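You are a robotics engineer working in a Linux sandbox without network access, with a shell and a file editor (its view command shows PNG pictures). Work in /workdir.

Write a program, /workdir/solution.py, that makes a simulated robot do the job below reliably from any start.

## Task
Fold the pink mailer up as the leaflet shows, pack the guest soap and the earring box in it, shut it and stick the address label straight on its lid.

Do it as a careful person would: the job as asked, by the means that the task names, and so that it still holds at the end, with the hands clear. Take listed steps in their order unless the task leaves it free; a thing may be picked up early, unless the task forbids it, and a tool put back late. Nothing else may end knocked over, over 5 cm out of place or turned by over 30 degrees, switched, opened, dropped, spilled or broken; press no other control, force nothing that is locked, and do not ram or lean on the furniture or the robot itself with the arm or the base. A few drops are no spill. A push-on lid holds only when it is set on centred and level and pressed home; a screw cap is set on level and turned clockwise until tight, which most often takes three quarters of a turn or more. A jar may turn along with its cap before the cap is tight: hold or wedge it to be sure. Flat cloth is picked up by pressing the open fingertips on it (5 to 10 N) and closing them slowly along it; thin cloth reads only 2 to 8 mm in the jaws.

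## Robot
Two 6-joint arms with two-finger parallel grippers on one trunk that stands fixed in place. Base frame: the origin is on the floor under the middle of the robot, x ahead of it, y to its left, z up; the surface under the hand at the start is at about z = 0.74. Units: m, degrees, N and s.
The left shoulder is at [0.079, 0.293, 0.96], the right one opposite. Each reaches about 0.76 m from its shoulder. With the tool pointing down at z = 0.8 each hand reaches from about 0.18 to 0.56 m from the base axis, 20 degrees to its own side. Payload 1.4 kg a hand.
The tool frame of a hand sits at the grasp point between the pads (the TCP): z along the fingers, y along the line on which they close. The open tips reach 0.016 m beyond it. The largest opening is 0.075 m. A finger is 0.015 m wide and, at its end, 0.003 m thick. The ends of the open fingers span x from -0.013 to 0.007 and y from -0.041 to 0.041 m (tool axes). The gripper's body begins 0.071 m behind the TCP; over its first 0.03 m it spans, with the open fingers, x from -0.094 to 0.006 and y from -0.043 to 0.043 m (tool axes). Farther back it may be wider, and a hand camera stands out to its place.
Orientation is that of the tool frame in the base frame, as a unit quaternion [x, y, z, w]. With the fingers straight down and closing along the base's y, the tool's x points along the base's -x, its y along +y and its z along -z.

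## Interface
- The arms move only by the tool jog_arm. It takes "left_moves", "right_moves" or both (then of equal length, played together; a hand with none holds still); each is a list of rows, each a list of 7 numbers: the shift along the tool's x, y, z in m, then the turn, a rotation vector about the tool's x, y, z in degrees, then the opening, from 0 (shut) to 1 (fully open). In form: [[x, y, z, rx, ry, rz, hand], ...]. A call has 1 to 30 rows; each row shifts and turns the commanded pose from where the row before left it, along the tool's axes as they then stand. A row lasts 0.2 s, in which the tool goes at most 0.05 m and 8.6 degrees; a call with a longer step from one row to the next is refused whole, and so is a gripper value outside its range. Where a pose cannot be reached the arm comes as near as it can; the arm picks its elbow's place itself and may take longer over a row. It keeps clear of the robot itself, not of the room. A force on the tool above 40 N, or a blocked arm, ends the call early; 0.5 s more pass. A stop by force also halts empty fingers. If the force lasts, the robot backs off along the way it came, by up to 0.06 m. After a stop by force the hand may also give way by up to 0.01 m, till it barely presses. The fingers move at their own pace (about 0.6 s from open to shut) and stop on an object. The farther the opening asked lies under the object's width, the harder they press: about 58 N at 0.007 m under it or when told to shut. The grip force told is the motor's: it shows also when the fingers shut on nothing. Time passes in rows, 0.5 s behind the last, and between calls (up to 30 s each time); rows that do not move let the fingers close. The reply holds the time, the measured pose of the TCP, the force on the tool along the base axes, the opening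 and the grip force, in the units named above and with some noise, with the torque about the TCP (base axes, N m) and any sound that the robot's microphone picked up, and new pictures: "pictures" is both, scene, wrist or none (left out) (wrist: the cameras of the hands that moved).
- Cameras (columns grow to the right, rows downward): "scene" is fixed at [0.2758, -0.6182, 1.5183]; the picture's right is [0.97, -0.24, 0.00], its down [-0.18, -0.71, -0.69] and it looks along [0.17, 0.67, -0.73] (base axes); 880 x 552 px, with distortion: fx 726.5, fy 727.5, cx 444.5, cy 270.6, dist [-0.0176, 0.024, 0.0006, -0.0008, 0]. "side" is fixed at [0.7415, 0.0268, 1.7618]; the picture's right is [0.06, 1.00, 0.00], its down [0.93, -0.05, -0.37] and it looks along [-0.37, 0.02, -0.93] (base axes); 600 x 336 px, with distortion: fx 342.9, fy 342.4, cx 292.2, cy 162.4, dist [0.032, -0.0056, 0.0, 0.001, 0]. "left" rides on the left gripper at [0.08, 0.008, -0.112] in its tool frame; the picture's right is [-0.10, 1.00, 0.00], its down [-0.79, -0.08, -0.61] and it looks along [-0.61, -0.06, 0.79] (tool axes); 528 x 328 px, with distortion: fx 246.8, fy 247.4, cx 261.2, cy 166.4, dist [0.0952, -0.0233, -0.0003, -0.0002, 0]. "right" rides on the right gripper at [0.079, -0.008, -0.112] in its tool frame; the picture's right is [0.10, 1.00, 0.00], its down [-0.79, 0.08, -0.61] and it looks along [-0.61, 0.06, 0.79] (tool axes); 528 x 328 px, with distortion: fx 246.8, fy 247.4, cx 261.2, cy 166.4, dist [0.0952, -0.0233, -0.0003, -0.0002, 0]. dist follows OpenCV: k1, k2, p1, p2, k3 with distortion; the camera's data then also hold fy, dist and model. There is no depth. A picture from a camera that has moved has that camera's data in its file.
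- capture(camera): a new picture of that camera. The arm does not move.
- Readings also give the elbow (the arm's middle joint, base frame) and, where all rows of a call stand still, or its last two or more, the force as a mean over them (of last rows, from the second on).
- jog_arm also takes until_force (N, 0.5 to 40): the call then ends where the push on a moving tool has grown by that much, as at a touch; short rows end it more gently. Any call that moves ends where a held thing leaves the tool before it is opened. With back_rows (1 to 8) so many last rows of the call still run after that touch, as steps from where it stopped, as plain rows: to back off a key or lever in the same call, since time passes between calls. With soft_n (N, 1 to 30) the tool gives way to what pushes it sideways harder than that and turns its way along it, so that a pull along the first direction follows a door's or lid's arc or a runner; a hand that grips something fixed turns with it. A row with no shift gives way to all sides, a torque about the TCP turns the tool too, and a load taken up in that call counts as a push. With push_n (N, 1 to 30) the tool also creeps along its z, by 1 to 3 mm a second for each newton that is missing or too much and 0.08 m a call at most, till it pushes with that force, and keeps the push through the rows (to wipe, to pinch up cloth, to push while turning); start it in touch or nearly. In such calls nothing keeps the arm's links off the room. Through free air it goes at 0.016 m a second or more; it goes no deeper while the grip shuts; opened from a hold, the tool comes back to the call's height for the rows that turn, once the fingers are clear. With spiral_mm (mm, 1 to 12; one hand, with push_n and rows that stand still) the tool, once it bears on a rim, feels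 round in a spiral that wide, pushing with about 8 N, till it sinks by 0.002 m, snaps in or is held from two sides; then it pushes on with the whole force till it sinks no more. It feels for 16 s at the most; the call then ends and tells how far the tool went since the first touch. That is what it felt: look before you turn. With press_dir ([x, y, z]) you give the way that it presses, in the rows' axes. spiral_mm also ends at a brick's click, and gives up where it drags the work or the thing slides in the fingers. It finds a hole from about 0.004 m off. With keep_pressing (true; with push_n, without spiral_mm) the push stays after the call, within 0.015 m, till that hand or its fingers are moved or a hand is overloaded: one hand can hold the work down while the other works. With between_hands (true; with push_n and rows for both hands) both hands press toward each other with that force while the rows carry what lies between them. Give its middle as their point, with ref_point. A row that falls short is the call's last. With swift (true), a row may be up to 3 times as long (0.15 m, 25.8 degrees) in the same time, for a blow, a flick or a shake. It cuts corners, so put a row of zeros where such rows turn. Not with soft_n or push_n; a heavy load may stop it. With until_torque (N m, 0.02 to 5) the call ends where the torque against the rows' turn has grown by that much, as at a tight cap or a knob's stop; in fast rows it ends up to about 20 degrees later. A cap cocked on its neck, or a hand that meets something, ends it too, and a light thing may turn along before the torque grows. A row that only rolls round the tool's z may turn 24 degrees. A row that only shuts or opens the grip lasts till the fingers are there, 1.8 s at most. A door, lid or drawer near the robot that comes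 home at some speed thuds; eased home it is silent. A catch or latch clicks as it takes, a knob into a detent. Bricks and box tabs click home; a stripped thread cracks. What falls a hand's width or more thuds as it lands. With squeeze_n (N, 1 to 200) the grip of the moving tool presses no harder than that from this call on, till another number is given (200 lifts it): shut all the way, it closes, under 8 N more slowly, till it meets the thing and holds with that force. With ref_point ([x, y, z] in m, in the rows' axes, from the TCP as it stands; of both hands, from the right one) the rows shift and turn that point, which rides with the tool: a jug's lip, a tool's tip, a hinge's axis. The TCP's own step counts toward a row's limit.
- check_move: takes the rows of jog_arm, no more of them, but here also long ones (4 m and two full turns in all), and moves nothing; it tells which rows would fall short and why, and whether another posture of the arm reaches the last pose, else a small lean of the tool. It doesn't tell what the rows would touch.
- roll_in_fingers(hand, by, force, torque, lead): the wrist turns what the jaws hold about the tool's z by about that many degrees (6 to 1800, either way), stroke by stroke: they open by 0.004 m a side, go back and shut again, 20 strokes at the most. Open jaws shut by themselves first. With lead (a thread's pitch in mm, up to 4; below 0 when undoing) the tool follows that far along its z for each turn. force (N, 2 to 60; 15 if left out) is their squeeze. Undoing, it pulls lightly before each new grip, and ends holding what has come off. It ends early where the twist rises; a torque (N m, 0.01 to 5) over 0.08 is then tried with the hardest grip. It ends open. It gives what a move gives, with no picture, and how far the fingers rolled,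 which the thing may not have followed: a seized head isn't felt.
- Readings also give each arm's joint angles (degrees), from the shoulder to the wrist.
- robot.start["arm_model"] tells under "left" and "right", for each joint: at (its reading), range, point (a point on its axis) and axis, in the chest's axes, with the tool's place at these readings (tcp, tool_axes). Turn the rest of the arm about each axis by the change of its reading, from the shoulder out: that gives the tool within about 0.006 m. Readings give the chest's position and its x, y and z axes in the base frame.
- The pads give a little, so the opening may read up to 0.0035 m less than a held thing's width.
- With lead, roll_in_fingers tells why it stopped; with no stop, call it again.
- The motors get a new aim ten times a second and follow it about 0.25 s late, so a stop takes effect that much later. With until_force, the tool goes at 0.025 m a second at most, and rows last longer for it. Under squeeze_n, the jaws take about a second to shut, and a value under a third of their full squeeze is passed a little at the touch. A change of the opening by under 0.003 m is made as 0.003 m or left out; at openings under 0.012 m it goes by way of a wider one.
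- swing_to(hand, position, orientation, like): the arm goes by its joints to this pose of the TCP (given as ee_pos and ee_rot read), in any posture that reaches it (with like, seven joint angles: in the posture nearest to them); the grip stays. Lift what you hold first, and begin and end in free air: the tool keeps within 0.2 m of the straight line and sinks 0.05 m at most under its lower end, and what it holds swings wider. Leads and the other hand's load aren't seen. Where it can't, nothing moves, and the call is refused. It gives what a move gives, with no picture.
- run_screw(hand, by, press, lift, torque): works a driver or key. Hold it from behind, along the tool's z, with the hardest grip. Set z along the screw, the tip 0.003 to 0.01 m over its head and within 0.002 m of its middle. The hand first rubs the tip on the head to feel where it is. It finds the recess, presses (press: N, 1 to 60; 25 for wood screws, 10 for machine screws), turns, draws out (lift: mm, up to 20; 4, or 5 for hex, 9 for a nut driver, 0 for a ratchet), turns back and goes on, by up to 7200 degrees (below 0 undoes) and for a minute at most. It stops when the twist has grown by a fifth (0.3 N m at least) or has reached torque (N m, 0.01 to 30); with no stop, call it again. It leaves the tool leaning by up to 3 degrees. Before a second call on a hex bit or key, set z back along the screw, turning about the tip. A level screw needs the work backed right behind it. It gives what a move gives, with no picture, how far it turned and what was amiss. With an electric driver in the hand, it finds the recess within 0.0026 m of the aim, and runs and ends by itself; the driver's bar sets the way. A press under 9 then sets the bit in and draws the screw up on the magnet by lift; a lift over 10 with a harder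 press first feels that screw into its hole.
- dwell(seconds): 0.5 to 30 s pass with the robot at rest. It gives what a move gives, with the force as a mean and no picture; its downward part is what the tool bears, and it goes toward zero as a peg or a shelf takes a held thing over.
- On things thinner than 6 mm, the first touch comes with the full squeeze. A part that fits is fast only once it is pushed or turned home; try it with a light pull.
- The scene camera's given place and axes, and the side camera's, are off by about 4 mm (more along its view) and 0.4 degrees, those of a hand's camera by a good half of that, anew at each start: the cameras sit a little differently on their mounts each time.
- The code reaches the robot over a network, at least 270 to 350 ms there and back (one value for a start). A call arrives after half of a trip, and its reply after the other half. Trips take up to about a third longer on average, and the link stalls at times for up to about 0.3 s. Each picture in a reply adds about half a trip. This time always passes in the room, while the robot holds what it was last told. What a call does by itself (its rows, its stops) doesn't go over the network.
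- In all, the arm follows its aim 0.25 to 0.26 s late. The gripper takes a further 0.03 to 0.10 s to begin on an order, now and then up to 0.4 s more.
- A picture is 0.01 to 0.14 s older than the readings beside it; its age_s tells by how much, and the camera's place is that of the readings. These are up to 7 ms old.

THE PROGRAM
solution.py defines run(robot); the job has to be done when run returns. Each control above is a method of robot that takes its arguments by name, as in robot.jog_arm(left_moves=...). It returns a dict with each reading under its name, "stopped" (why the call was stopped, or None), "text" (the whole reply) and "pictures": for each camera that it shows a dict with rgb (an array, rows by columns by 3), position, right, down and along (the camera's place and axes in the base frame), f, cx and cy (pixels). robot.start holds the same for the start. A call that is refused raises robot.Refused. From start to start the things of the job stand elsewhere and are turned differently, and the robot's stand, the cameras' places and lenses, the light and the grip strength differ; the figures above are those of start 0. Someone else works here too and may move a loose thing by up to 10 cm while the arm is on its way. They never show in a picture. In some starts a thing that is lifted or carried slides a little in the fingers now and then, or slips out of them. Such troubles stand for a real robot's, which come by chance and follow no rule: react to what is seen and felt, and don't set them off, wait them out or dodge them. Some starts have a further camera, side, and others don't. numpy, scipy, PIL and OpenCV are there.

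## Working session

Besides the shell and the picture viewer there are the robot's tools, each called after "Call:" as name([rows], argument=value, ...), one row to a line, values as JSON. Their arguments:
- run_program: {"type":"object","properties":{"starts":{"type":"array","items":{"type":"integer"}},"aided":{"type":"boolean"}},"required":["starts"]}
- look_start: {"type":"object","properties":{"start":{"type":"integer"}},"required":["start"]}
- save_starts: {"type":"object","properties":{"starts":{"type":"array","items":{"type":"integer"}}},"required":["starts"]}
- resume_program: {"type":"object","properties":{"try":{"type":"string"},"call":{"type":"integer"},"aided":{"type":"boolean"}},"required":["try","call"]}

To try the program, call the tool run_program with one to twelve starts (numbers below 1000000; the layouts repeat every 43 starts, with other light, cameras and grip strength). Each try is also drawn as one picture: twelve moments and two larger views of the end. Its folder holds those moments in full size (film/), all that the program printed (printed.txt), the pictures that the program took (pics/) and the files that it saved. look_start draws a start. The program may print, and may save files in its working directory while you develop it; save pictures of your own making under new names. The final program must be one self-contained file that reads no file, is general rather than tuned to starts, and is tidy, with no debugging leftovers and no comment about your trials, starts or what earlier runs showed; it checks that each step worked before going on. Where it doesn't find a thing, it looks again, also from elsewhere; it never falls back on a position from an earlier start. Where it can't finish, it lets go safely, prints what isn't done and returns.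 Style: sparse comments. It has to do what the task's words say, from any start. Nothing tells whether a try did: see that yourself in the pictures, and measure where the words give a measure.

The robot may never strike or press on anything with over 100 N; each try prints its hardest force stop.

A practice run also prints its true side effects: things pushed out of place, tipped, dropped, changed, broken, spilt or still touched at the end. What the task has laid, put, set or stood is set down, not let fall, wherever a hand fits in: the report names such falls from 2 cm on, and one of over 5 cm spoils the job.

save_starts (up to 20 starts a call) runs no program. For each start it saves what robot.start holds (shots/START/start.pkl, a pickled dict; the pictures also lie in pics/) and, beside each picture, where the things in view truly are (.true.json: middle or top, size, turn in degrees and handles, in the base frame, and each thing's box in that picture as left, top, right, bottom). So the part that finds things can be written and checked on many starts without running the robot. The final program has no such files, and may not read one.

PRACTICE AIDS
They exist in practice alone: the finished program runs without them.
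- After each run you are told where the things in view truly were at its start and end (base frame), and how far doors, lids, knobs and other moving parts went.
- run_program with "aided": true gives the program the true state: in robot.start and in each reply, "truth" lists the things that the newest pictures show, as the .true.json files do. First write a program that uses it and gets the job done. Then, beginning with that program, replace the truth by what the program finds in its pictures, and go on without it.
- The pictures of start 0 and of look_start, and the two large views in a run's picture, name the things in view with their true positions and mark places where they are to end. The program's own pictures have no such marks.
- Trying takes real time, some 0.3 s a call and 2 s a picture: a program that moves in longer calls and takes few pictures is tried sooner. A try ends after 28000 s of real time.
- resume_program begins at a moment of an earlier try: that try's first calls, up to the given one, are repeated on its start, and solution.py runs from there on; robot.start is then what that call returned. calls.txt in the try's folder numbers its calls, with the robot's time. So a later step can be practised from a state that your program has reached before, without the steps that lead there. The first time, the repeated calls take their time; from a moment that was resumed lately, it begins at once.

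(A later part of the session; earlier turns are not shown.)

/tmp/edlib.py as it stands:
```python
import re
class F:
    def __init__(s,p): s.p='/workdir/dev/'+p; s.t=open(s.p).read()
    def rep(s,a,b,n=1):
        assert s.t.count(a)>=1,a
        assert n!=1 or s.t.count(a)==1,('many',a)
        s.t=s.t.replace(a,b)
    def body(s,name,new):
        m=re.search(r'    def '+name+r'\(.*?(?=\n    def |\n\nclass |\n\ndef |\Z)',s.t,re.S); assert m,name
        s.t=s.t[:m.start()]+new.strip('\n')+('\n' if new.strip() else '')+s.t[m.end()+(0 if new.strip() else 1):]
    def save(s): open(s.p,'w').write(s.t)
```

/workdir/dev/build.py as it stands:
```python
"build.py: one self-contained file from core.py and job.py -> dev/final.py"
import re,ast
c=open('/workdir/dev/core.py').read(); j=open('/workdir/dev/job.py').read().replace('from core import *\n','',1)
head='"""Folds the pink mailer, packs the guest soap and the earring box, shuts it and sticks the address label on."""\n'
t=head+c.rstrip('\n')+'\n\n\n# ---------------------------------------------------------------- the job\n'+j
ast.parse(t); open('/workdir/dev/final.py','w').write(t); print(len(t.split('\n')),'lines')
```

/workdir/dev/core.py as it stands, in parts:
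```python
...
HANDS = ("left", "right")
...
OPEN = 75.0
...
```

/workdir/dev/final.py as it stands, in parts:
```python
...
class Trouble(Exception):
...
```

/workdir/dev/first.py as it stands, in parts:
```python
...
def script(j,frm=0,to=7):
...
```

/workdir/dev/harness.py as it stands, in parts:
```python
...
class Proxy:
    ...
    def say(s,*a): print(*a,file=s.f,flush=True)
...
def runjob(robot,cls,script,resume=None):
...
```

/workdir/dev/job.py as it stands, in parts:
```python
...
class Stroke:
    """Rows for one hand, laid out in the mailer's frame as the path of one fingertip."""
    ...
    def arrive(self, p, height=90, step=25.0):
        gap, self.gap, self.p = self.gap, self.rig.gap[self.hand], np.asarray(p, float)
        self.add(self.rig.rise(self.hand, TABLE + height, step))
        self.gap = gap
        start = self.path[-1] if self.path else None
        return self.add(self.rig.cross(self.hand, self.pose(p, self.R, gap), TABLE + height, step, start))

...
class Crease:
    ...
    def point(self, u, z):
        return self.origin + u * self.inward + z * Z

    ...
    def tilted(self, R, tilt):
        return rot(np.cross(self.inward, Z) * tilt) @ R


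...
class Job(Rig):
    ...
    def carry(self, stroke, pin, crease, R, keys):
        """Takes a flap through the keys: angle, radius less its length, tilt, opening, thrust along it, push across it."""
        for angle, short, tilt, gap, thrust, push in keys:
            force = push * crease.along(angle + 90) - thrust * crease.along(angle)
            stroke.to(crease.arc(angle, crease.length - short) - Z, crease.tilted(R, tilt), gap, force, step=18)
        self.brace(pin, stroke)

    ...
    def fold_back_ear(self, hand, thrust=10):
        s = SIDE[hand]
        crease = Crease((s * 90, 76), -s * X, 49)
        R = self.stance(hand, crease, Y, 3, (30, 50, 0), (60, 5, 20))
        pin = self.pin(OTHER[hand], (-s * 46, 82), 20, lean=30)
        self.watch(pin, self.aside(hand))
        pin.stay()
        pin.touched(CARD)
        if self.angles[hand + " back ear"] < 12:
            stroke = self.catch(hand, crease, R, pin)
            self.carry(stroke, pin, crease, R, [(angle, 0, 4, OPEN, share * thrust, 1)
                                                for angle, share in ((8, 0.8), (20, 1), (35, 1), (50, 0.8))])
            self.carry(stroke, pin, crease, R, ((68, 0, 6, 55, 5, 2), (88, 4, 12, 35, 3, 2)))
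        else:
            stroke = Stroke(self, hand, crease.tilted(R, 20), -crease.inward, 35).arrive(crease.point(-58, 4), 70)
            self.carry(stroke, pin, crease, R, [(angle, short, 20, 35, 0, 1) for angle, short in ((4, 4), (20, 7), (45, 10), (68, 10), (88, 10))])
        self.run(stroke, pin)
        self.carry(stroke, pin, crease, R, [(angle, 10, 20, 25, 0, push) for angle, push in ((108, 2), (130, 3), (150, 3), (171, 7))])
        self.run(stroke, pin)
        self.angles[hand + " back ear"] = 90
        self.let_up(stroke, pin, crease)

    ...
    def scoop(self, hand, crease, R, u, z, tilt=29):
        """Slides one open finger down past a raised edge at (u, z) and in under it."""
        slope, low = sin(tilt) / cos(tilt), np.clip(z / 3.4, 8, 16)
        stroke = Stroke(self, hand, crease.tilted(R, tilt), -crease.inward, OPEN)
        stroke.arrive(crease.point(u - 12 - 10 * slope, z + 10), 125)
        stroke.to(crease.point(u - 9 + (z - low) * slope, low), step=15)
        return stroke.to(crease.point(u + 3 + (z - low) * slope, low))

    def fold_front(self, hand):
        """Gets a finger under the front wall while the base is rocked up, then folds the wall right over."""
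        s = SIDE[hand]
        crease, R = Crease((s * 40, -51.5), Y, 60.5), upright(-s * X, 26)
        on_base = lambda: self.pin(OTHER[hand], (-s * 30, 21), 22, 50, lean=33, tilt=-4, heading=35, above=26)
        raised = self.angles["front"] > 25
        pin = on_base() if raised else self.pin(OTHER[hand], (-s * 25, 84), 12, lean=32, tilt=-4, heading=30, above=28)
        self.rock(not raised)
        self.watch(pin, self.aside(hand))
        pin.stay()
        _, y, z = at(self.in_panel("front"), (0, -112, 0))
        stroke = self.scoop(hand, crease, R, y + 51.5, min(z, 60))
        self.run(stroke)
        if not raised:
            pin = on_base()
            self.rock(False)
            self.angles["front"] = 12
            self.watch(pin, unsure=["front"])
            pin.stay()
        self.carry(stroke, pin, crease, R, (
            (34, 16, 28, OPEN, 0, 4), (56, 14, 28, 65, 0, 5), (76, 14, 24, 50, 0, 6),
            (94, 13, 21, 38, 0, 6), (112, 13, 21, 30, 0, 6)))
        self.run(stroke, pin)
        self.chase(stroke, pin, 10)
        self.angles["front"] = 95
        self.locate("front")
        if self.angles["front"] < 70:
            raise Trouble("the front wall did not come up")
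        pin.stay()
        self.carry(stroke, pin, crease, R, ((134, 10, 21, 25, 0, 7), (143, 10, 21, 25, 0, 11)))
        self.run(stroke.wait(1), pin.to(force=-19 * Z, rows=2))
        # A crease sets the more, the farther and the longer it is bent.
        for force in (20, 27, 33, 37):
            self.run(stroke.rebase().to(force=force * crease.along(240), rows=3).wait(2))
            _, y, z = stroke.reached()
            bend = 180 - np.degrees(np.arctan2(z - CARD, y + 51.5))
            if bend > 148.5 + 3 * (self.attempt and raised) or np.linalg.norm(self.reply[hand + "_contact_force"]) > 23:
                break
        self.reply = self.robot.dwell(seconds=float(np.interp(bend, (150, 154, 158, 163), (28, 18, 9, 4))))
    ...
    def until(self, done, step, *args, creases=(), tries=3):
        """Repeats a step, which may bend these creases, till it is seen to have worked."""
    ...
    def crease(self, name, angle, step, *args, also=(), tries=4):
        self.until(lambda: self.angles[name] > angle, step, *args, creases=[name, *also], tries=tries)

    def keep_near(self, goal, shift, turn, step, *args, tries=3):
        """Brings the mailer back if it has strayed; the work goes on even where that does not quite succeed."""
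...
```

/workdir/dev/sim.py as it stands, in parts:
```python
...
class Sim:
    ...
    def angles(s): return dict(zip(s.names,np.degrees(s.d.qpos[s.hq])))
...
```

```bash
cd /workdir; cp dev/job.py dev/job_082.py; cp dev/core.py dev/core_082.py; cat > /tmp/e1.py <<'E'
import sys; sys.path.insert(0,'/tmp')
from edlib import F
f=F('job.py')
f.rep('''        raised = self.angles["front"] > 25
        pin = on_base() if raised''','''        raised, standing = self.angles["front"] > 25, self.angles["front"] > 55
        pin = on_base() if raised''')
f.rep('''        stroke = self.scoop(hand, crease, R, y + 51.5, min(z, 60))
        self.run(stroke)
        if not raised:''','''        if standing:
            stroke = Stroke(self, hand, crease.tilted(R, 24), -crease.inward).arrive(crease.point(y + 22, 36), 110)
            keys = [(angle, 14, tilt, 0, 0, push) for angle, tilt, push in ((70, 24, 2), (94, 21, 6), (112, 21, 6))]
        else:
            stroke = self.scoop(hand, crease, R, y + 51.5, min(z, 60))
            keys = ((34, 16, 28, OPEN, 0, 4), (56, 14, 28, 65, 0, 5), (76, 14, 24, 50, 0, 6),
                    (94, 13, 21, 38, 0, 6), (112, 13, 21, 30, 0, 6))
        self.run(stroke)
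        if not raised:''')
f.rep('''        self.carry(stroke, pin, crease, R, (
            (34, 16, 28, OPEN, 0, 4), (56, 14, 28, 65, 0, 5), (76, 14, 24, 50, 0, 6),
            (94, 13, 21, 38, 0, 6), (112, 13, 21, 30, 0, 6)))
''','''        self.carry(stroke, pin, crease, R, keys)
''')
f.rep('''        self.carry(stroke, pin, crease, R, ((134, 10, 21, 25, 0, 7), (143, 10, 21, 25, 0, 11)))
''','''        gap = min(stroke.gap, 25)
        self.carry(stroke, pin, crease, R, ((134, 10, 21, gap, 0, 7), (143, 10, 21, gap, 0, 11)))
''')
f.save()
E
python3 /tmp/e1.py; diff dev/job_082.py dev/job.py; sed -n 130,160p dev/first.py
cat > dev/sol_front.py <<'E'
import sys; sys.path.insert(0,'/workdir/dev')
from first import *
class J(Dev,Job):
    FORCE=(); HELP=False
    def fold_front(j,h):
        j.robot.force=True
        try: super().fold_front(h)
        finally: j.robot.force=False
    def make_creases(j):
        for hand in HANDS[::-1]:
            j.crease(hand + " back ear", 70, j.fold_back_ear, hand)
            j.keep_near(j.work, 35, 12, j.square)
        j.until(lambda: j.angles["base"] + j.angles["back"] > 9, j.crease_back, "right", creases=["base", "back"])
        ears=["left front ear", "right front ear"]
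        n=[0]
        def done():
            n[0]+=1; j.robot.say('FRONT',round(j.angles['front'],1),j.robot.A.get('front')); return n[0]>2 and j.angles['front']>83
        try: j.until(done,j.fold_front,'left',creases=['front']+ears,tries=3)
        except Trouble as e: j.robot.say('FAIL',e)
def run(robot): runjob(robot,J,lambda j:script(j,0,3))
E
cp dev/sol_front.py solution.py; cat dev/dry.py | head -30
```

```text
432c432
<         raised = self.angles["front"] > 25
---
>         raised, standing = self.angles["front"] > 25, self.angles["front"] > 55
438c438,444
<         stroke = self.scoop(hand, crease, R, y + 51.5, min(z, 60))
---
>         if standing:
>             stroke = Stroke(self, hand, crease.tilted(R, 24), -crease.inward).arrive(crease.point(y + 22, 36), 110)
>             keys = [(angle, 14, tilt, 0, 0, push) for angle, tilt, push in ((70, 24, 2), (94, 21, 6), (112, 21, 6))]
>         else:
>             stroke = self.scoop(hand, crease, R, y + 51.5, min(z, 60))
>             keys = ((34, 16, 28, OPEN, 0, 4), (56, 14, 28, 65, 0, 5), (76, 14, 24, 50, 0, 6),
>                     (94, 13, 21, 38, 0, 6), (112, 13, 21, 30, 0, 6))
446,448c452
<         self.carry(stroke, pin, crease, R, (
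<             (34, 16, 28, OPEN, 0, 4), (56, 14, 28, 65, 0, 5), (76, 14, 24, 50, 0, 6),
<             (94, 13, 21, 38, 0, 6), (112, 13, 21, 30, 0, 6)))
---
>         self.carry(stroke, pin, crease, R, keys)
456c460,461
<         self.carry(stroke, pin, crease, R, ((134, 10, 21, 25, 0, 7), (143, 10, 21, 25, 0, 11)))
---
>         gap = min(stroke.gap, 25)
>         self.carry(stroke, pin, crease, R, ((134, 10, 21, gap, 0, 7), (143, 10, 21, gap, 0, 11)))
            except Trouble as e:
                j.note(e); j.robot.say('## FAILED',n); fails+=1
                if fails>1: return j.give_up()
        j.robot.say('##','labelled' if n=='label' else n,f"{j.reply['clock']:.0f}s",j.M[:2,3],round(yaw_of(j.M)),*([j.edge,j.leaflet[:2,3]] if n=='prepare' else [j.work[:2,3]] if n=='arrange' else []))
import sys,os; sys.path.insert(0,'/workdir/dev'); sys.path.insert(0,'/workdir')
import solution, harness
for n in sys.argv[1:]:
    os.makedirs(f'/tmp/d_start{n}',exist_ok=True); os.chdir(f'/tmp/d_start{n}')
    f=harness.Fake(int(n),getattr(solution,'RESS',{}).get(int(n))); solution.run(f); print(n,'calls',f.n,'sim time',round(f.r['clock']))
```

Call:
run_program(starts=[532,489,534,542], aided=true)

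```text
start 532: the program ran to its end; ended at 313 s after 105 calls; force stops 1, the hardest at 40 N; side effects: none; picture: runs/083_start532/film.png
truly, at the start (base frame, m): pink mailer middle [0.402, -0.146, 0.741], turned -65.0 degrees; guest soap middle [0.253, 0.086, 0.749], turned 37.0 degrees; pink mailer inside top [0.406, -0.144, 0.743], turned -65.0 degrees; earring box middle [0.35, 0.159, 0.749], turned -101.0 degrees; address label middle [0.356, -0.455, 0.815], turned -99.0 degrees; pink mailer left inner wall middle [0.321, 0.027, 0.741], turned to -0.0 degrees (shut 90.0, open 0.0); pink mailer left wall top middle [0.335, -0.003, 0.741], turned to -0.0 degrees (shut 90.0, open 0.0); pink mailer left outer wall middle [0.349, -0.033, 0.741], turned to -0.0 degrees (shut 90.0, open 0.0); pink mailer left front ear middle [0.281, -0.078, 0.741], turned to -0.0 degrees (shut 90.0, open 0.0); pink mailer left back ear middle [0.427, -0.009, 0.741], turned to 0.0 degrees (shut 90.0, open 0.0); pink mailer front wall middle [0.329, -0.181, 0.741], turned to 0.0 degrees (shut 90.0, open 0.0); pink mailer right front ear middle [0.378, -0.282, 0.741], turned to -0.0 degrees (shut 90.0, open 0.0); pink mailer left lid wing middle [0.504, 0.018, 0.741], turned to 0.0 degrees (shut 90.0, open 0.0); pink mailer right outer wall middle [0.455, -0.258, 0.741], turned to -0.0 degrees (shut 90.0, open 0.0); pink mailer right wall top middle [0.47, -0.288, 0.741], turned to -0.0 degrees (shut 90.0, open 0.0); pink mailer back wall middle [0.477, -0.11, 0.741], turned to -0.0 degrees (shut 90.0, open 0.0)
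truly, at the end (base frame, m): pink mailer middle [0.426, 0.014, 0.749], turned -121.0 degrees; guest soap middle [0.4, 0.315, 0.749], turned 158.0 degrees; pink mailer inside top [0.43, 0.012, 0.75], turned -121.0 degrees; earring box middle [0.548, 0.315, 0.749], turned -111.0 degrees; address label middle [0.356, -0.455, 0.815], turned -99.0 degrees; pink mailer left front ear middle [0.434, 0.138, 0.787], turned to -29.3 degrees (shut 90.0, open 0.0); pink mailer right inner wall middle [0.328, -0.149, 0.75], turned to 0.0 degrees (shut 90.0, open 0.0); pink mailer right wall top middle [0.345, -0.121, 0.749], turned to -0.0 degrees (shut 90.0, open 0.0); pink mailer right back ear middle [0.448, -0.104, 0.765], turned to 89.0 degrees (shut 90.0, open 0.0); pink mailer right outer wall middle [0.362, -0.092, 0.749], turned to 0.3 degrees (shut 90.0, open 0.0); pink mailer right front ear middle [0.321, -0.05, 0.787], turned to -29.3 degrees (shut 90.0, open 0.0); pink mailer left wall top middle [0.508, 0.15, 0.749], turned to -0.0 degrees (shut 90.0, open 0.0); pink mailer left inner wall middle [0.525, 0.178, 0.749], turned to 0.0 degrees (shut 90.0, open 0.0); pink mailer left outer wall middle [0.49, 0.121, 0.749], turned to 0.0 degrees (shut 90.0, open 0.0); pink mailer right lid wing middle [0.511, -0.159, 0.743], turned to 0.6 degrees (shut 90.0, open 0.0); pink mailer front wall middle [0.387, 0.038, 0.786], turned to 91.7 degrees (shut 90.0, open 0.0)
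truly, parts that move: pink mailer left inner wall turns from 90 (shut) to 0 (open) degrees: -0 at the start, -0 to -0 on the way, 0 at the end; pink mailer left wall top turns from 90 (shut) to 0 (open) degrees: -0 at the start, -0 to -0 on the way, -0 at the end; pink mailer left outer wall turns from 90 (shut) to 0 (open) degrees: -0 at the start, -0 to 2.5 on the way, 0 at the end; pink mailer left front ear turns from 90 (shut) to 0 (open) degrees: -0 at the start, -54 to 0.2 on the way, -29.3 at the end; pink mailer left back ear turns from 90 (shut) to 0 (open) degrees: 0 at the start, 0 to 172 on the way, 90.6 at the end; pink mailer front wall turns from 90 (shut) to 0 (open) degrees: 0 at the start, 0 to 153.5 on the way, 91.7 at the end; pink mailer right front ear turns from 90 (shut) to 0 (open) degrees: -0 at the start, -54 to -0 on the way, -29.3 at the end; pink mailer left lid wing turns from 90 (shut) to 0 (open) degrees: 0 at the start, 0 to 0 on the way, 0 at the end

start 489: the program ran to its end; ended at 293 s after 82 calls; force stops 0; side effects: none; picture: runs/083_start489/film.png
truly, at the start (base frame, m): pink mailer middle [0.402, -0.146, 0.741], turned -65.0 degrees; guest soap middle [0.253, 0.086, 0.749], turned 37.0 degrees; pink mailer inside top [0.406, -0.144, 0.743], turned -65.0 degrees; earring box middle [0.35, 0.159, 0.749], turned -101.0 degrees; address label middle [0.356, -0.455, 0.815], turned -99.0 degrees; pink mailer front wall middle [0.329, -0.181, 0.741], turned to 0.0 degrees (shut 90.0, open 0.0); pink mailer left inner wall middle [0.321, 0.027, 0.741], turned to -0.0 degrees (shut 90.0, open 0.0); pink mailer left wall top middle [0.335, -0.003, 0.741], turned to -0.0 degrees (shut 90.0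, open 0.0); pink mailer right front ear middle [0.378, -0.282, 0.741], turned to -0.0 degrees (shut 90.0, open 0.0); pink mailer left outer wall middle [0.349, -0.033, 0.741], turned to -0.0 degrees (shut 90.0, open 0.0); pink mailer left front ear middle [0.281, -0.078, 0.741], turned to -0.0 degrees (shut 90.0, open 0.0); pink mailer right outer wall middle [0.455, -0.258, 0.741], turned to -0.0 degrees (shut 90.0, open 0.0); pink mailer left back ear middle [0.427, -0.009, 0.741], turned to 0.0 degrees (shut 90.0, open 0.0); pink mailer right wall top middle [0.47, -0.288, 0.741], turned to -0.0 degrees (shut 90.0, open 0.0); pink mailer right inner wall middle [0.484, -0.318, 0.741], turned to -0.0 degrees (shut 90.0, open 0.0); pink mailer back wall middle [0.477, -0.11, 0.741], turned to -0.0 degrees (shut 90.0, open 0.0)
truly, at the end (base frame, m): pink mailer middle [0.447, 0.007, 0.749], turned -108.0 degrees; guest soap middle [0.398, 0.316, 0.749], turned 158.0 degrees; pink mailer inside top [0.451, 0.006, 0.75], turned -108.0 degrees; earring box middle [0.549, 0.317, 0.749], turned -111.0 degrees; address label middle [0.356, -0.455, 0.815], turned -99.0 degrees; pink mailer left front ear middle [0.425, 0.128, 0.788], turned to -35.2 degrees (shut 90.0, open 0.0); pink mailer right inner wall middle [0.388, -0.175, 0.749], turned to 0.1 degrees (shut 90.0, open 0.0); pink mailer right wall top middle [0.398, -0.143, 0.749], turned to -0.1 degrees (shut 90.0, open 0.0); pink mailer right front ear middle [0.359, -0.078, 0.788], turned to -35.2 degrees (shut 90.0, open 0.0); pink mailer left inner wall middle [0.505, 0.189, 0.749], turned to 0.0 degrees (shut 90.0, open 0.0); pink mailer right outer wall middle [0.409, -0.111, 0.749], turned to 0.0 degrees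 (shut 90.0, open 0.0); pink mailer left wall top middle [0.495, 0.157, 0.749], turned to -0.0 degrees (shut 90.0, open 0.0); pink mailer right back ear middle [0.489, -0.101, 0.771], turned to 89.4 degrees (shut 90.0, open 0.0); pink mailer left outer wall middle [0.485, 0.125, 0.749], turned to 0.0 degrees (shut 90.0, open 0.0); pink mailer right lid wing middle [0.566, -0.141, 0.768], turned to 0.0 degrees (shut 90.0, open 0.0); pink mailer front wall middle [0.404, 0.021, 0.786], turned to 93.5 degrees (shut 90.0, open 0.0)
truly, parts that move: pink mailer front wall turns from 90 (shut) to 0 (open) degrees: 0 at the start, 0 to 156.3 on the way, 93.5 at the end; pink mailer left inner wall turns from 90 (shut) to 0 (open) degrees: -0 at the start, -0 to -0 on the way, 0 at the end; pink mailer left wall top turns from 90 (shut) to 0 (open) degrees: -0 at the start, -0 to -0 on the way, -0 at the end; pink mailer right front ear turns from 90 (shut) to 0 (open) degrees: -0 at the start, -63.1 to -0 on the way, -35.2 at the end; pink mailer left outer wall turns from 90 (shut) to 0 (open) degrees: -0 at the start, -0 to 2.1 on the way, 0 at the end; pink mailer left front ear turns from 90 (shut) to 0 (open) degrees: -0 at the start, -63.1 to 0.2 on the way, -35.2 at the end; pink mailer right outer wall turns from 90 (shut) to 0 (open) degrees: -0 at the start, -0 to 2.3 on the way, 0 at the end; pink mailer left back ear turns from 90 (shut) to 0 (open) degrees: 0 at the start, 0 to 172 on the way, 91.5 at the end

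start 534: the program ran to its end; ended at 302 s after 87 calls; force stops 0; side effects: none; picture: runs/083_start534/film.png
truly, at the start (base frame, m): pink mailer middle [0.361, -0.016, 0.741], turned -96.0 degrees; guest soap middle [0.591, 0.206, 0.749], turned 6.0 degrees; pink mailer inside top [0.365, -0.017, 0.743], turned -96.0 degrees; earring box middle [0.331, 0.255, 0.749], turned -107.0 degrees; address label middle [0.414, -0.447, 0.815], turned -123.0 degrees; pink mailer right outer wall middle [0.348, -0.14, 0.741], turned to -0.0 degrees (shut 90.0, open 0.0); pink mailer right front ear middle [0.269, -0.12, 0.741], turned to -0.0 degrees (shut 90.0, open 0.0); pink mailer right wall top middle [0.344, -0.173, 0.741], turned to -0.0 degrees (shut 90.0, open 0.0); pink mailer right inner wall middle [0.341, -0.206, 0.741], turned to -0.0 degrees (shut 90.0, open 0.0); pink mailer front wall middle [0.28, -0.008, 0.741], turned to 0.0 degrees (shut 90.0, open 0.0); pink mailer right back ear middle [0.429, -0.137, 0.741], turned to 0.0 degrees (shut 90.0, open 0.0); pink mailer back wall middle [0.443, -0.025, 0.741], turned to -0.0 degrees (shut 90.0, open 0.0); pink mailer left front ear middle [0.293, 0.104, 0.741], turned to -0.0 degrees (shut 90.0, open 0.0); pink mailer left wall top middle [0.378, 0.141, 0.741], turned to -0.0 degrees (shut 90.0, open 0.0); pink mailer left outer wall middle [0.374, 0.107, 0.741], turned to -0.0 degrees (shut 90.0, open 0.0); pink mailer left inner wall middle [0.381, 0.174, 0.741], turned to -0.0 degrees (shut 90.0, open 0.0)
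truly, at the end (base frame, m): pink mailer middle [0.41, 0.013, 0.761], turned -91.0 degrees; guest soap middle [0.42, 0.345, 0.749], turned -18.0 degrees; pink mailer inside top [0.414, 0.013, 0.761], turned -91.0 degrees; earring box middle [0.52, 0.383, 0.749], turned -108.0 degrees; address label middle [0.414, -0.447, 0.815], turned -123.0 degrees; pink mailer right front ear middle [0.363, -0.097, 0.811], turned to -26.3 degrees (shut 90.0, open 0.0); pink mailer left front ear middle [0.366, 0.123, 0.811], turned to -26.3 degrees (shut 90.0, open 0.0); pink mailer right inner wall middle [0.407, -0.178, 0.761], turned to 0.0 degrees (shut 90.0, open 0.0); pink mailer right wall top middle [0.408, -0.145, 0.761], turned to -0.1 degrees (shut 90.0, open 0.0); pink mailer left inner wall middle [0.413, 0.203, 0.761], turned to 0.1 degrees (shut 90.0, open 0.0); pink mailer right outer wall middle [0.408, -0.111, 0.761], turned to 0.0 degrees (shut 90.0, open 0.0); pink mailer left wall top middle [0.412, 0.171, 0.761], turned to -0.1 degrees (shut 90.0, open 0.0); pink mailer left outer wall middle [0.412, 0.137, 0.761], turned to 0.0 degrees (shut 90.0, open 0.0); pink mailer right back ear middle [0.486, -0.078, 0.764], turned to 90.7 degrees (shut 90.0, open 0.0); pink mailer front wall middle [0.374, 0.013, 0.808], turned to 91.0 degrees (shut 90.0, open 0.0); pink mailer left back ear middle [0.488, 0.101, 0.764], turned to 91.4 degrees (shut 90.0, open 0.0)
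truly, parts that move: pink mailer right outer wall turns from 90 (shut) to 0 (open) degrees: -0 at the start, -0 to 0.8 on the way, 0 at the end; pink mailer right front ear turns from 90 (shut) to 0 (open) degrees: -0 at the start, -49.2 to -0 on the way, -26.3 at the end; pink mailer right wall top turns from 90 (shut) to 0 (open) degrees: -0 at the start, -0.1 to -0 on the way, -0.1 at the end; pink mailer right inner wall turns from 90 (shut) to 0 (open) degrees: -0 at the start, -0 to 0.1 on the way, 0 at the end; pink mailer front wall turns from 90 (shut) to 0 (open) degrees: 0 at the start, 0 to 152.2 on the way, 91 at the end; pink mailer right back ear turns from 90 (shut) to 0 (open) degrees: 0 at the start, 0 to 172 on the way, 90.7 at the end; pink mailer back wall turns from 90 (shut) to 0 (open) degrees: -0 at the start, -0 to 54.7 on the way, 21.4 at the end; pink mailer left front ear turns from 90 (shut) to 0 (open) degrees: -0 at the start, -49.2 to -0 on the way, -26.3 at the end

start 542: the program ran to its end; ended at 343 s after 109 calls; force stops 0; side effects: none; picture: runs/083_start542/film.png
truly, at the start (base frame, m): pink mailer middle [0.469, -0.067, 0.741], turned 64.0 degrees; guest soap middle [0.632, 0.288, 0.749], turned -138.0 degrees; pink mailer inside top [0.466, -0.065, 0.743], turned 64.0 degrees; earring box middle [0.535, 0.263, 0.749], turned 6.0 degrees; address label middle [0.416, -0.362, 0.815], turned -65.0 degrees; pink mailer left back ear middle [0.348, -0.133, 0.741], turned to 0.0 degrees (shut 90.0, open 0.0); pink mailer left wall top middle [0.401, -0.209, 0.741], turned to 0.0 degrees (shut 90.0, open 0.0); pink mailer left outer wall middle [0.415, -0.178, 0.741], turned to -0.0 degrees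 (shut 90.0, open 0.0); pink mailer left inner wall middle [0.386, -0.238, 0.741], turned to 0.0 degrees (shut 90.0, open 0.0); pink mailer left lid wing middle [0.277, -0.09, 0.741], turned to -0.0 degrees (shut 90.0, open 0.0); pink mailer right lid wing middle [0.368, 0.098, 0.741], turned to 0.0 degrees (shut 90.0, open 0.0); pink mailer left front ear middle [0.493, -0.203, 0.741], turned to -0.0 degrees (shut 90.0, open 0.0); pink mailer back wall middle [0.395, -0.031, 0.741], turned to -0.0 degrees (shut 90.0, open 0.0); label feeder middle [0.461, -0.341, 0.777], turned -65.0 degrees; pink mailer tuck flap middle [0.254, 0.037, 0.741], turned to -0.0 degrees (shut 90.0, open 0.0); pink mailer lid middle [0.323, 0.004, 0.741], turned to -0.0 degrees (shut 90.0, open 0.0)
truly, at the end (base frame, m): pink mailer middle [0.434, 0.03, 0.76], turned -93.0 degrees; guest soap middle [0.632, 0.288, 0.749], turned -138.0 degrees; pink mailer inside top [0.438, 0.03, 0.76], turned -93.0 degrees; earring box middle [0.401, 0.335, 0.749], turned -19.0 degrees; address label middle [0.416, -0.362, 0.815], turned -65.0 degrees; pink mailer right front ear middle [0.381, -0.077, 0.81], turned to -30.2 degrees (shut 90.0, open 0.0); pink mailer left front ear middle [0.392, 0.141, 0.81], turned to -30.2 degrees (shut 90.0, open 0.0); pink mailer right inner wall middle [0.425, -0.161, 0.76], turned to 0.1 degrees (shut 90.0, open 0.0); pink mailer right wall top middle [0.426, -0.128, 0.76], turned to -0.1 degrees (shut 90.0, open 0.0); pink mailer left inner wall middle [0.442, 0.22, 0.76], turned to 0.1 degrees (shut 90.0, open 0.0); pink mailer left wall top middle [0.441, 0.188, 0.76], turned to -0.1 degrees (shut 90.0, open 0.0); pink mailer right outer wall middle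 [0.428, -0.094, 0.76], turned to 0.0 degrees (shut 90.0, open 0.0); pink mailer left outer wall middle [0.439, 0.154, 0.76], turned to 0.0 degrees (shut 90.0, open 0.0); pink mailer right back ear middle [0.507, -0.063, 0.764], turned to 90.3 degrees (shut 90.0, open 0.0); pink mailer front wall middle [0.397, 0.032, 0.807], turned to 92.1 degrees (shut 90.0, open 0.0); label feeder middle [0.461, -0.341, 0.777], turned -65.0 degrees
truly, parts that move: pink mailer left back ear turns from 90 (shut) to 0 (open) degrees: 0 at the start, 0 to 172 on the way, 91 at the end; pink mailer left wall top turns from 90 (shut) to 0 (open) degrees: 0 at the start, -0.1 to 0 on the way, -0.1 at the end; pink mailer left outer wall turns from 90 (shut) to 0 (open) degrees: -0 at the start, -0.1 to 1.4 on the way, 0 at the end; pink mailer left inner wall turns from 90 (shut) to 0 (open) degrees: 0 at the start, 0 to 0.1 on the way, 0.1 at the end; pink mailer left lid wing turns from 90 (shut) to 0 (open) degrees: -0 at the start, -0 to 0.6 on the way, 0.6 at the end; pink mailer right lid wing turns from 90 (shut) to 0 (open) degrees: 0 at the start, -0.1 to 0.1 on the way, 0.1 at the end; pink mailer left front ear turns from 90 (shut) to 0 (open) degrees: -0 at the start, -55.3 to 0.4 on the way, -30.2 at the end; pink mailer back wall turns from 90 (shut) to 0 (open) degrees: -0 at the start, -0.1 to 53.2 on the way, 20.6 at the end
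```

```bash
cd /workdir; cp dev/final_082.py solution.py; for n in 532 489; do echo == $n; awk '/fold_front/{p=1} p' runs/083_start$n/log.txt | sed -E 's/ (LBE|RBE|LI|RI|LT|RT|LW|RW|LWg|RWg|L|T|LFE)=[-0-9]+//g' | cut -c1-190; done; grep -n -i "stop" runs/083_start532/log.txt | cut -c1-250
```

```text
== 532
72 209s fold_front:445 l[-37.9 -42.5  33. ] F[-2 -3  1] w74.5 M(10,-2,-3,t24) B=23 F=1
73 213s watch:259 r[27.8 23.3  6.8] F[ 1  2 24] w0.0 M(-2,21,-12) B=22 F=15 RFE=0
74 213s look:940 M(-2,21,-12) B=22 F=15 RFE=0
   see 0.76 0.2s [-1  1  0]
75 216s fold_front:453 l[-36.6  -0.9  60.1] F[-1 -4  2] w30.2 r[39.3 11.   5.2] F[ 3  2 22] w0.0 M(7,14,-10) B=22 F=3 RFE=0
76 216s look:940 M(7,14,-10) B=22 F=3 RFE=0
77 216s look:940 M(7,14,-10) B=22 F=3 RFE=0
   see 0.82 0.1s [0 1 0]
TROUBLE the front wall did not come up ['fold_front:7', 'fold_front:458']
78 222s retreat:309 l[-184.4  -91.   165. ] F[ 1 -1 -1] w0.0 r[198.2  18.5 169.6] F[-2  4  1] w0.0 M(13,1,-2) RFE=0
   seeF 0.89 1.0s [0 1 0]
FRONT 3.3 3.0
79 227s watch:259 l[-183.8  -92.6  164.5] F[-1  3  1] w0.0 r[23.7 87.9  8.9] F[ 1  3 17] w0.0 M(9,5,-2,t22) B=22 F=3
80 231s locate:244 l[-183.7  -92.7  164.5] F[-2  3 -1] w0.0 r[23.8 87.9  8.9] F[ 1  2 17] w0.0 M(9,5,-2,t22) B=22 F=3
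81 231s look:940 M(9,5,-2,t22) B=22 F=3
82 231s look:940 M(9,5,-2,t22) B=22 F=3
   see 0.50 0.2s [-2  6  0] B:6/-0 L:0/14
83 236s fold_front:445 l[-35.8 -43.3  34.4] F[ 0 -5  2] w74.9 M(11,2,-2,t22) B=22 F=3
84 240s watch:259 r[24.7 19.7 12.5] F[ 4 -4  6] w0.0 M(8,2,-4,t3) B=23 F=27 RFE=0 STOP row 13 (right hand): the force on the tool passed its limit at 4
TROUBLE stopped in row 13 (right hand): the force on the tool passed its limit at 40 N (the readings are from after th ['fold_front:7', 'fold_front:450', 'watch:259', 'run:272']
85 244s retreat:309 l[-183.7  -94.5  162. ] F[ 1 -1  1] w0.0 r[201.4  21.4 167.4] F[-2  3  0] w0.0 M(7,-14,-15,t22) F=17 RFE=0
86 246s settle:870 l[-184.2  -93.6  162.7] F[0 4 0] w0.0 r[201.5  21.3 167.4] F[-2  4  0] w0.0 M(7,-14,-15,t22) F=17 RFE=0
87 247s settle:870 l[-184.2  -92.   162.8] F[0 4 0] w0.0 r[203.4  18.5 168.2] F[-2  4  0] w0.0 M(7,-14,-15,t22) F=17 RFE=0
88 247s look:940 M(7,-14,-15,t22) F=17 RFE=0
89 247s look:940 M(7,-14,-15,t22) F=17 RFE=0
   seeF 0.93 1.2s [-1  3  0]
FRONT 16.2 16.7
90 253s watch:259 l[-157.2 -132.2  162.4] F[-1  3  1] w0.0 r[24.5 86.2  8.1] F[ 2  1 16] w0.0 M(9,6,-2,t23) B=23 F=17
   see 0.84 0.0s [-3  5  0]
91 257s fold_front:445 l[-36.4 -32.2  34.7] F[ 0 -4  2] w74.9 M(11,4,-2,t23) B=23 F=17
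92 261s watch:259 r[29.4 18.9  5.9] F[ 2 -1 21] w0.0 M(11,1,-2) B=3 F=52 RFE=0
93 261s look:940 M(11,1,-2) B=3 F=52 RFE=0
94 266s locate:244 l[-36.4 -40.6  29.2] F[-1 -2 -1] w75.1 r[29.4 18.9  5.9] F[ 3  0 22] w0.0 M(11,1,-2) B=3 F=52 RFE=0
95 266s look:940 M(11,1,-2) B=3 F=52 RFE=0
96 266s look:940 M(11,1,-2) B=3 F=52 RFE=0
   see 0.57 0.5s [0 3 0] L:0/-4
97 270s fold_front:453 l[-37.  -14.5  53. ] F[ 1 -7  1] w30.2 r[28.3 18.6  4.4] F[ 4  2 23] w0.0 M(6,5,-3) B=3 F=119 RFE=0
98 270s look:940 M(6,5,-3) B=3 F=119 RFE=0
99 270s look:940 M(6,5,-3) B=3 F=119 RFE=0
   see 0.93 0.1s [2 2 0]
100 273s fold_front:462 l[-37.1  -1.3  35.6] F[-2 -8 12] w24.8 r[25.6 21.2  6.4] F[ 1 -1 19] w0.0 M(5,4,-2) B=3 F=146 RFE=-23
101 275s fold_front:465 l[-39.9  -0.5  34.5] F[  1 -10  11] w24.8 M(5,4,-3) B=3 F=147 RFE=-28
102 278s fold_front:465 l[-41.1   1.3  31.9] F[ 2 -6 12] w24.8 M(5,4,-3) B=3 F=150 RFE=-41
103 307s fold_front:470 l[-41.4   2.7  30.4] F[ 1 -5  7] w24.8 r[25.4 21.3  6.5] F[ 0  0 18] w0.0 M(5,4,-3) B=3 F=154 RFE=-54
104 309s let_up:384 l[-36.6 -68.8  85.5] F[ 0  4 -1] w24.7 r[25.5 21.3  6.5] F[ 1  1 18] w0.0 M(5,4,-3) B=3 F=92 RFE=-29
105 313s retreat:309 l[-154.7 -132.6  162.6] F[-1  2 -1] w0.0 r[189.5  67.9 168.9] F[-4  2  0] w0.0 M(14,3,-1,t8) F=92 RFE=-29
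   seeF 0.86 1.0s [-1  2  0]
FRONT 91.6 91.7
## make_creases 313s [427.5  23.5] -119
wall 462
== 489
60 193s fold_front:445 l[-37.5 -40.5  31.7] F[-1 -1  1] w74.4 M(9,-2,-3,t24) B=24 F=1
61 196s watch:259 r[28.7 21.4  8.9] F[ 1 -1 24] w0.0 M(-4,20,-11) B=23 F=21 RFE=0
62 196s look:940 M(-4,20,-11) B=23 F=21 RFE=0
   see 0.73 0.1s [0 2 0]
63 200s fold_front:453 l[-30.5  -8.   57.9] F[-1 -6  4] w29.7 r[40.7  9.4  6.7] F[ 0  5 21] w0.0 M(6,15,-11) B=22 F=105 RFE=0
64 200s look:940 M(6,15,-11) B=22 F=105 RFE=0
65 200s look:940 M(6,15,-11) B=22 F=105 RFE=0
   see 0.89 0.1s [-1  2  0]
66 205s fold_front:462 l[-31.6  -3.7  41.9] F[ -3 -14  28] w24.4 r[42.6  7.2  8.5] F[ 2  3 17] w0.0 M(9,3,-3) B=22 F=136 RFE=-2
67 207s fold_front:465 l[-31.3  -3.5  42.9] F[ 0 -8 20] w24.2 M(9,3,-3) B=22 F=136 RFE=-3
68 210s fold_front:465 l[-31.9  -3.1  42.4] F[ -1 -14  22] w24.4 M(9,3,-3) B=22 F=136 RFE=-3
69 239s fold_front:470 l[-32.1  -2.2  42.6] F[ -1 -12  20] w24.2 r[42.7  7.7  8.4] F[ 1  3 17] w0.0 M(9,3,-3) B=22 F=136 RFE=-4
70 241s let_up:384 l[-32.9 -67.5  84.6] F[ 1  6 -2] w24.2 r[42.7  7.6  8.5] F[ 2  2 20] w0.0 M(9,3,-3) B=22 F=81 RFE=-1
71 245s retreat:309 l[-182.7  -87.2  164.4] F[ 0 -2 -1] w0.0 r[200.9  17.1 169.3] F[-2  4 -1] w0.0 M(13,3,-3,t8) F=81 RFE=-1
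   seeF 0.85 0.5s [0 1 0]
FRONT 81.5 81.2
72 249s watch:259 l[-181.7  -91.4  164.3] F[-1  0  0] w0.0 r[32.6 22.3  7.2] F[ 3 -1 25] w0.0 M(9,3,-2) B=22 F=81 RFE=-1
   see 0.82 0.0s [-1  3  0]
73 252s fold_front:445 l[-36.  -95.8  35. ] F[0 1 2] w0.0 M(9,1,-2) B=22 F=81 RFE=-1
74 255s fold_front:453 l[-35.5 -20.4  49.5] F[-1 -6  2] w0.0 r[34.5 18.2  7. ] F[ 0  1 22] w0.0 M(9,1,-2) B=22 F=129 RFE=-1
75 255s look:940 M(9,1,-2) B=22 F=129 RFE=-1
76 255s look:940 M(9,1,-2) B=22 F=129 RFE=-1
   see 0.84 0.1s [-1  3  0] F:121/129
77 259s fold_front:462 l[-36.7  -7.4  33.4] F[-2 -7 12] w0.0 r[33.3 21.2  8.5] F[ 1 -2 18] w0.0 M(9,1,-2) B=22 F=148 RFE=-30
78 261s fold_front:465 l[-37.9  -5.7  31.4] F[ 2 -7  9] w0.0 M(9,1,-2) B=22 F=151 RFE=-43
79 263s fold_front:465 l[-38.5  -3.6  27.7] F[ 3 -5  8] w0.0 M(9,1,-2) B=22 F=155 RFE=-59
80 286s fold_front:470 l[-38.8  -3.2  27.2] F[ 3 -3  7] w0.0 r[33.  21.3  8.6] F[ 0  0 19] w0.0 M(8,1,-2) B=22 F=156 RFE=-63
81 289s let_up:384 l[-33.3 -78.9  80.5] F[ 0  4 -3] w0.0 r[33.  21.2  8.7] F[ 1  0 18] w0.0 M(8,1,-2) B=22 F=94 RFE=-35
82 293s retreat:309 l[-181.1  -90.3  164.1] F[ 0 -4 -2] w0.0 r[201.2  18.5 170. ] F[-2  4  1] w0.0 M(12,1,-2,t8) F=94 RFE=-35
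   seeF 0.88 0.9s [0 1 0]
FRONT 94.9 93.5
## make_creases 293s [446.1  16.3] -106
wall 435
42:29 81s bear:1004 l[-339.8  310.6   41.2] F[2 3 0] w17.6 M(7,-10,-2) box(-285,146,9,-37,t0) B=-0 F=0 LWg=0 RBE=0 RFE=-0 RI=-0 RT=-0 RW=-0 STOP row 6 (left hand): the held thing left the tool; the commanded p
120:84 240s watch:259 r[24.7 19.7 12.5] F[ 4 -4  6] w0.0 M(8,2,-4,t3) B=23 F=27 LBE=91 LFE=0 LT=-0 LW=0 L=0 RBE=89 RFE=0 RT=-0 RW=1 STOP row 13 (right hand): the force on the tool passed its limit at 4
121:TROUBLE stopped in row 13 (right hand): the force on the tool passed its limit at 40 N (the readings are from after th ['fold_front:7', 'fold_front:450', 'watch:259', 'run:272']
```

```bash
cd /workdir; for n in 534 542; do echo == $n; awk '/fold_front/{p=1} p' runs/083_start$n/log.txt | sed -E 's/ (LBE|RBE|LI|RI|LT|RT|LW|RW|LWg|RWg|L|T|LFE)=[-0-9]+//g' | cut -c1-190 | grep -v "view:"; done
```

```text
== 534
62 204s fold_front:445 l[-39.4 -44.2  36.5] F[-2 -3  2] w75.0 M(-11,6,2,t23) B=22 F=0
63 208s watch:259 r[30.5 20.5  1.5] F[ 0 -1 20] w0.0 M(-13,3,-0) B=22 F=33 RFE=0
64 208s look:940 M(-13,3,-0) B=22 F=33 RFE=0
65 213s locate:244 l[-41.7 -51.6  30.8] F[ 0 -1  0] w75.0 r[30.5 20.6  1.4] F[ 1  1 21] w0.0 M(-13,3,-0) B=22 F=33 RFE=0
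66 213s look:940 M(-13,3,-0) B=22 F=33 RFE=0
67 213s look:940 M(-13,3,-0) B=22 F=33 RFE=0
   see 0.53 0.4s [-1  0  0]
68 217s fold_front:453 l[-37.2 -14.7  56.6] F[-3 -7  2] w30.2 r[34.5 16.8  0.7] F[ 0  2 20] w0.0 M(-10,3,-1) B=22 F=111 RFE=0
69 217s look:940 M(-10,3,-1) B=22 F=111 RFE=0
70 217s look:940 M(-10,3,-1) B=22 F=111 RFE=0
   see 0.87 0.2s [-3 -3  0]
71 221s fold_front:462 l[-36.4   1.8  40.5] F[ 0 -9 10] w25.2 r[35.7 20.6  1.8] F[ 1 -1 18] w0.0 M(-8,2,2) B=22 F=143 RFE=-16
72 224s fold_front:465 l[-37.1   3.5  38.8] F[ 4 -5  8] w25.2 M(-8,2,2) B=22 F=145 RFE=-24
73 226s fold_front:465 l[-37.4   5.4  36.4] F[ 3 -8 13] w25.2 M(-8,2,2) B=22 F=149 RFE=-33
74 251s fold_front:470 l[-37.5   6.8  35.4] F[ 3 -6  8] w25.2 r[35.6 21.   1.9] F[-1  0 19] w0.0 M(-8,2,2) B=22 F=150 RFE=-42
75 254s let_up:384 l[-33.8 -69.2  88.5] F[-1  2 -3] w24.9 r[35.6 20.9  2. ] F[ 1  0 19] w0.0 M(-8,2,2) B=22 F=90 RFE=-22
76 257s retreat:309 l[-199.7  -46.4  168.4] F[ 1 -2  0] w0.0 r[198.9 -35.4 163.7] F[-2  4  1] w0.0 M(-6,6,2,t22) F=90 RFE=-22
   seeF 0.94 1.0s [ 1 -1  0]
FRONT 93.5 89.8
77 262s watch:259 l[-200.4  -46.1  168.5] F[-1 -3 -1] w0.0 r[28.8 21.6  0.8] F[ 2 -2 25] w0.0 M(-11,-1,1) B=21 F=90 RFE=-22
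   see 0.78 0.0s [ 2 -5  0]
78 265s fold_front:445 l[-36.4 -86.5  38.9] F[0 1 2] w0.0 M(-12,4,2) B=21 F=90 RFE=-22
79 267s fold_front:453 l[-33.7 -21.   55.4] F[-2 -3  2] w0.0 r[28.6 21.5 -0.1] F[ 0  3 21] w0.0 M(-12,4,2) B=21 F=119 RFE=-22
80 267s look:940 M(-12,4,2) B=21 F=119 RFE=-22
81 267s look:940 M(-12,4,2) B=21 F=119 RFE=-22
   see 0.82 0.2s [ 0 -4 -1]
82 271s fold_front:462 l[-37.4  -3.1  39. ] F[-1 -5  4] w0.0 r[28.5 25.1  2.2] F[ 0  0 18] w0.0 M(-10,3,2) B=21 F=144 RFE=-25
83 274s fold_front:465 l[-40.   -0.8  37.3] F[ 2 -8  5] w0.0 M(-10,3,2) B=21 F=147 RFE=-31
84 276s fold_front:465 l[-40.9   1.9  33.5] F[ 3 -7  8] w0.0 M(-10,3,2) B=21 F=152 RFE=-46
85 296s fold_front:470 l[-41.4   2.7  33.2] F[ 4 -5  6] w0.0 r[28.5 25.2  2.2] F[ 0  2 18] w0.0 M(-10,3,2) B=21 F=152 RFE=-49
86 298s let_up:384 l[-34.6 -79.8  83.4] F[ 1  3 -3] w0.0 r[28.5 25.2  2.3] F[ 0  1 19] w0.0 M(-10,3,2) B=21 F=91 RFE=-26
87 302s retreat:309 l[-200.3  -49.7  168.7] F[-1 -3 -1] w0.0 r[200.2 -30.6 164.3] F[-1  5  1] w0.0 M(-9,7,2,t22) F=91 RFE=-26
   seeF 0.95 0.9s [ 1 -1  0] F:103/91
FRONT 103.3 91.0
## make_creases 302s [406.2   2. ] -92
wall 445
== 542
88 254s fold_front:445 l[-37.1 -42.1  33.5] F[-1 -3  2] w75.0 M(-2,18,-0,t22) B=22 F=0
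89 258s watch:259 r[28.8 21.3  2.9] F[ 2 -1 22] w0.0 M(-3,13,-0) B=21 F=38 RFE=0
90 258s look:940 M(-3,13,-0) B=21 F=38 RFE=0
   see 0.58 0.1s [-2  1  0]
91 261s fold_front:453 l[-38.9 -13.6  52.2] F[-2 -7  2] w30.2 r[30.8 21.4  1.8] F[ 2  4 22] w0.0 M(-3,20,-3) B=21 F=109 RFE=0
92 261s look:940 M(-3,20,-3) B=21 F=109 RFE=0
93 261s look:940 M(-3,20,-3) B=21 F=109 RFE=0
   see 0.87 0.1s [-2 -2 -1]
94 265s fold_front:462 l[-36.1   1.2  36.1] F[ -1 -10  10] w25.1 r[30.9 24.4  3.8] F[ 2 -1 18] w0.0 M(-2,17,-0) B=21 F=143 RFE=-17
95 267s fold_front:465 l[-36.5   2.3  33.6] F[ 1 -9 10] w25.0 M(-2,17,-0) B=21 F=146 RFE=-26
96 296s fold_front:470 l[-36.8   3.   33.1] F[ 2 -6 10] w25.0 r[30.9 24.7  3.7] F[ 1  0 19] w0.0 M(-2,18,-0) B=21 F=147 RFE=-28
97 298s let_up:384 l[-32.5 -67.4  85.7] F[ 2  3 -2] w24.9 r[30.9 24.6  3.8] F[ 1  1 20] w0.0 M(-2,18,-0) B=21 F=88 RFE=-13
98 302s retreat:309 l[-200.1  -46.2  165.5] F[-1 -3 -2] w0.0 r[203.5 -31.3 163.1] F[-2  4  0] w0.0 M(-0,21,-0,t21) F=88 RFE=-13
   seeF 0.94 0.4s [ 1 -2  0]
FRONT 88.6 87.8
99 306s watch:259 l[-199.9  -47.9  164.7] F[ 0 -2  1] w0.0 r[29.7 22.2  2.6] F[ 3  0 24] w0.0 M(-6,17,-0) B=21 F=88 RFE=-13
   see 0.88 0.0s [ 1 -2  0]
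100 309s fold_front:445 l[-34.9 -87.2  35.1] F[-1 -1  2] w0.0 M(-5,17,-0) B=21 F=88 RFE=-13
101 312s fold_front:453 l[-32.8 -18.5  52. ] F[ 0 -5  3] w0.0 r[31.4 19.7  2.7] F[ 1  1 21] w0.0 M(-5,17,-0) B=21 F=123 RFE=-13
102 312s look:940 M(-5,17,-0) B=21 F=123 RFE=-13
103 312s look:940 M(-5,17,-0) B=21 F=123 RFE=-13
   see 1.03 0.2s [-2 -2  0]
104 315s fold_front:462 l[-34.2  -2.4  35.3] F[ 1 -6  8] w0.0 r[33.  21.7  3.9] F[ 2 -1 19] w0.0 M(-2,17,0) B=21 F=146 RFE=-26
105 317s fold_front:465 l[-34.9  -0.6  33.3] F[ 1 -7 10] w0.0 M(-2,17,0) B=21 F=148 RFE=-33
106 320s fold_front:465 l[-35.6   1.9  29. ] F[ 3 -7  8] w0.0 M(-2,17,0) B=21 F=153 RFE=-52
107 336s fold_front:470 l[-36.5   2.5  28.6] F[ 4 -4  6] w0.0 r[32.9 21.9  3.8] F[ 1  1 18] w0.0 M(-2,17,0) B=21 F=154 RFE=-55
108 339s let_up:384 l[-33.  -80.6  81.2] F[ 2  3 -2] w0.0 r[32.9 21.9  4. ] F[ 1  1 18] w0.0 M(-2,17,0) B=21 F=92 RFE=-30
109 342s retreat:309 l[-199.3  -46.6  164.2] F[ 0 -4 -1] w0.0 r[200.  -30.3 163.2] F[-2  4  1] w0.0 M(-1,21,0,t21) F=92 RFE=-30
   seeF 0.92 1.0s [ 1 -2  0]
FRONT 93.3 92.1
## make_creases 342s [413.2  26.4] -93
wall 565
```

```bash
cd /workdir; cat > /tmp/e2.py <<'E'
import sys; sys.path.insert(0,'/tmp')
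from edlib import F
f=F('job.py')
f.rep('''        if self.angles["front"] < 70:
            raise Trouble("the front wall did not come up")''','''        if self.angles["front"] < (92 if standing else 70):
            raise Trouble("the front wall did not come up")''')
f.rep('''"""Gets a finger under the front wall while the base is rocked up, then folds the wall right over."""''',
'''"""Folds the front wall right over. To get a finger under it while it lies flat, the base is rocked up."""''')
f.save()
E
python3 /tmp/e2.py; python3 dev/build.py && diff dev/final_082.py dev/final.py; cp dev/final.py dev/final_084.py; cp dev/final.py solution.py; python3 -c "
import ast,importlib.util as u
s=u.spec_from_file_location('s','/workdir/solution.py'); m=u.module_from_spec(s); s.loader.exec_module(m); print('ok',callable(m.run))"; python3 -m pyflakes solution.py 2>&1 | head
```

```text
2503 lines
1377c1377
<         """Gets a finger under the front wall while the base is rocked up, then folds the wall right over."""
---
>         """Folds the front wall right over. To get a finger under it while it lies flat, the base is rocked up."""
1381c1381
<         raised = self.angles["front"] > 25
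---
>         raised, standing = self.angles["front"] > 25, self.angles["front"] > 55
1387c1387,1393
<         stroke = self.scoop(hand, crease, R, y + 51.5, min(z, 60))
---
>         if standing:
>             stroke = Stroke(self, hand, crease.tilted(R, 24), -crease.inward).arrive(crease.point(y + 22, 36), 110)
>             keys = [(angle, 14, tilt, 0, 0, push) for angle, tilt, push in ((70, 24, 2), (94, 21, 6), (112, 21, 6))]
>         else:
>             stroke = self.scoop(hand, crease, R, y + 51.5, min(z, 60))
>             keys = ((34, 16, 28, OPEN, 0, 4), (56, 14, 28, 65, 0, 5), (76, 14, 24, 50, 0, 6),
>                     (94, 13, 21, 38, 0, 6), (112, 13, 21, 30, 0, 6))
1395,1397c1401
<         self.carry(stroke, pin, crease, R, (
<             (34, 16, 28, OPEN, 0, 4), (56, 14, 28, 65, 0, 5), (76, 14, 24, 50, 0, 6),
<             (94, 13, 21, 38, 0, 6), (112, 13, 21, 30, 0, 6)))
---
>         self.carry(stroke, pin, crease, R, keys)
1402c1406
<         if self.angles["front"] < 70:
---
>         if self.angles["front"] < (92 if standing else 70):
1405c1409,1410
<         self.carry(stroke, pin, crease, R, ((134, 10, 21, 25, 0, 7), (143, 10, 21, 25, 0, 11)))
---
>         gap = min(stroke.gap, 25)
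>         self.carry(stroke, pin, crease, R, ((134, 10, 21, gap, 0, 7), (143, 10, 21, gap, 0, 11)))
ok True
python3.13: No module named pyflakes
```

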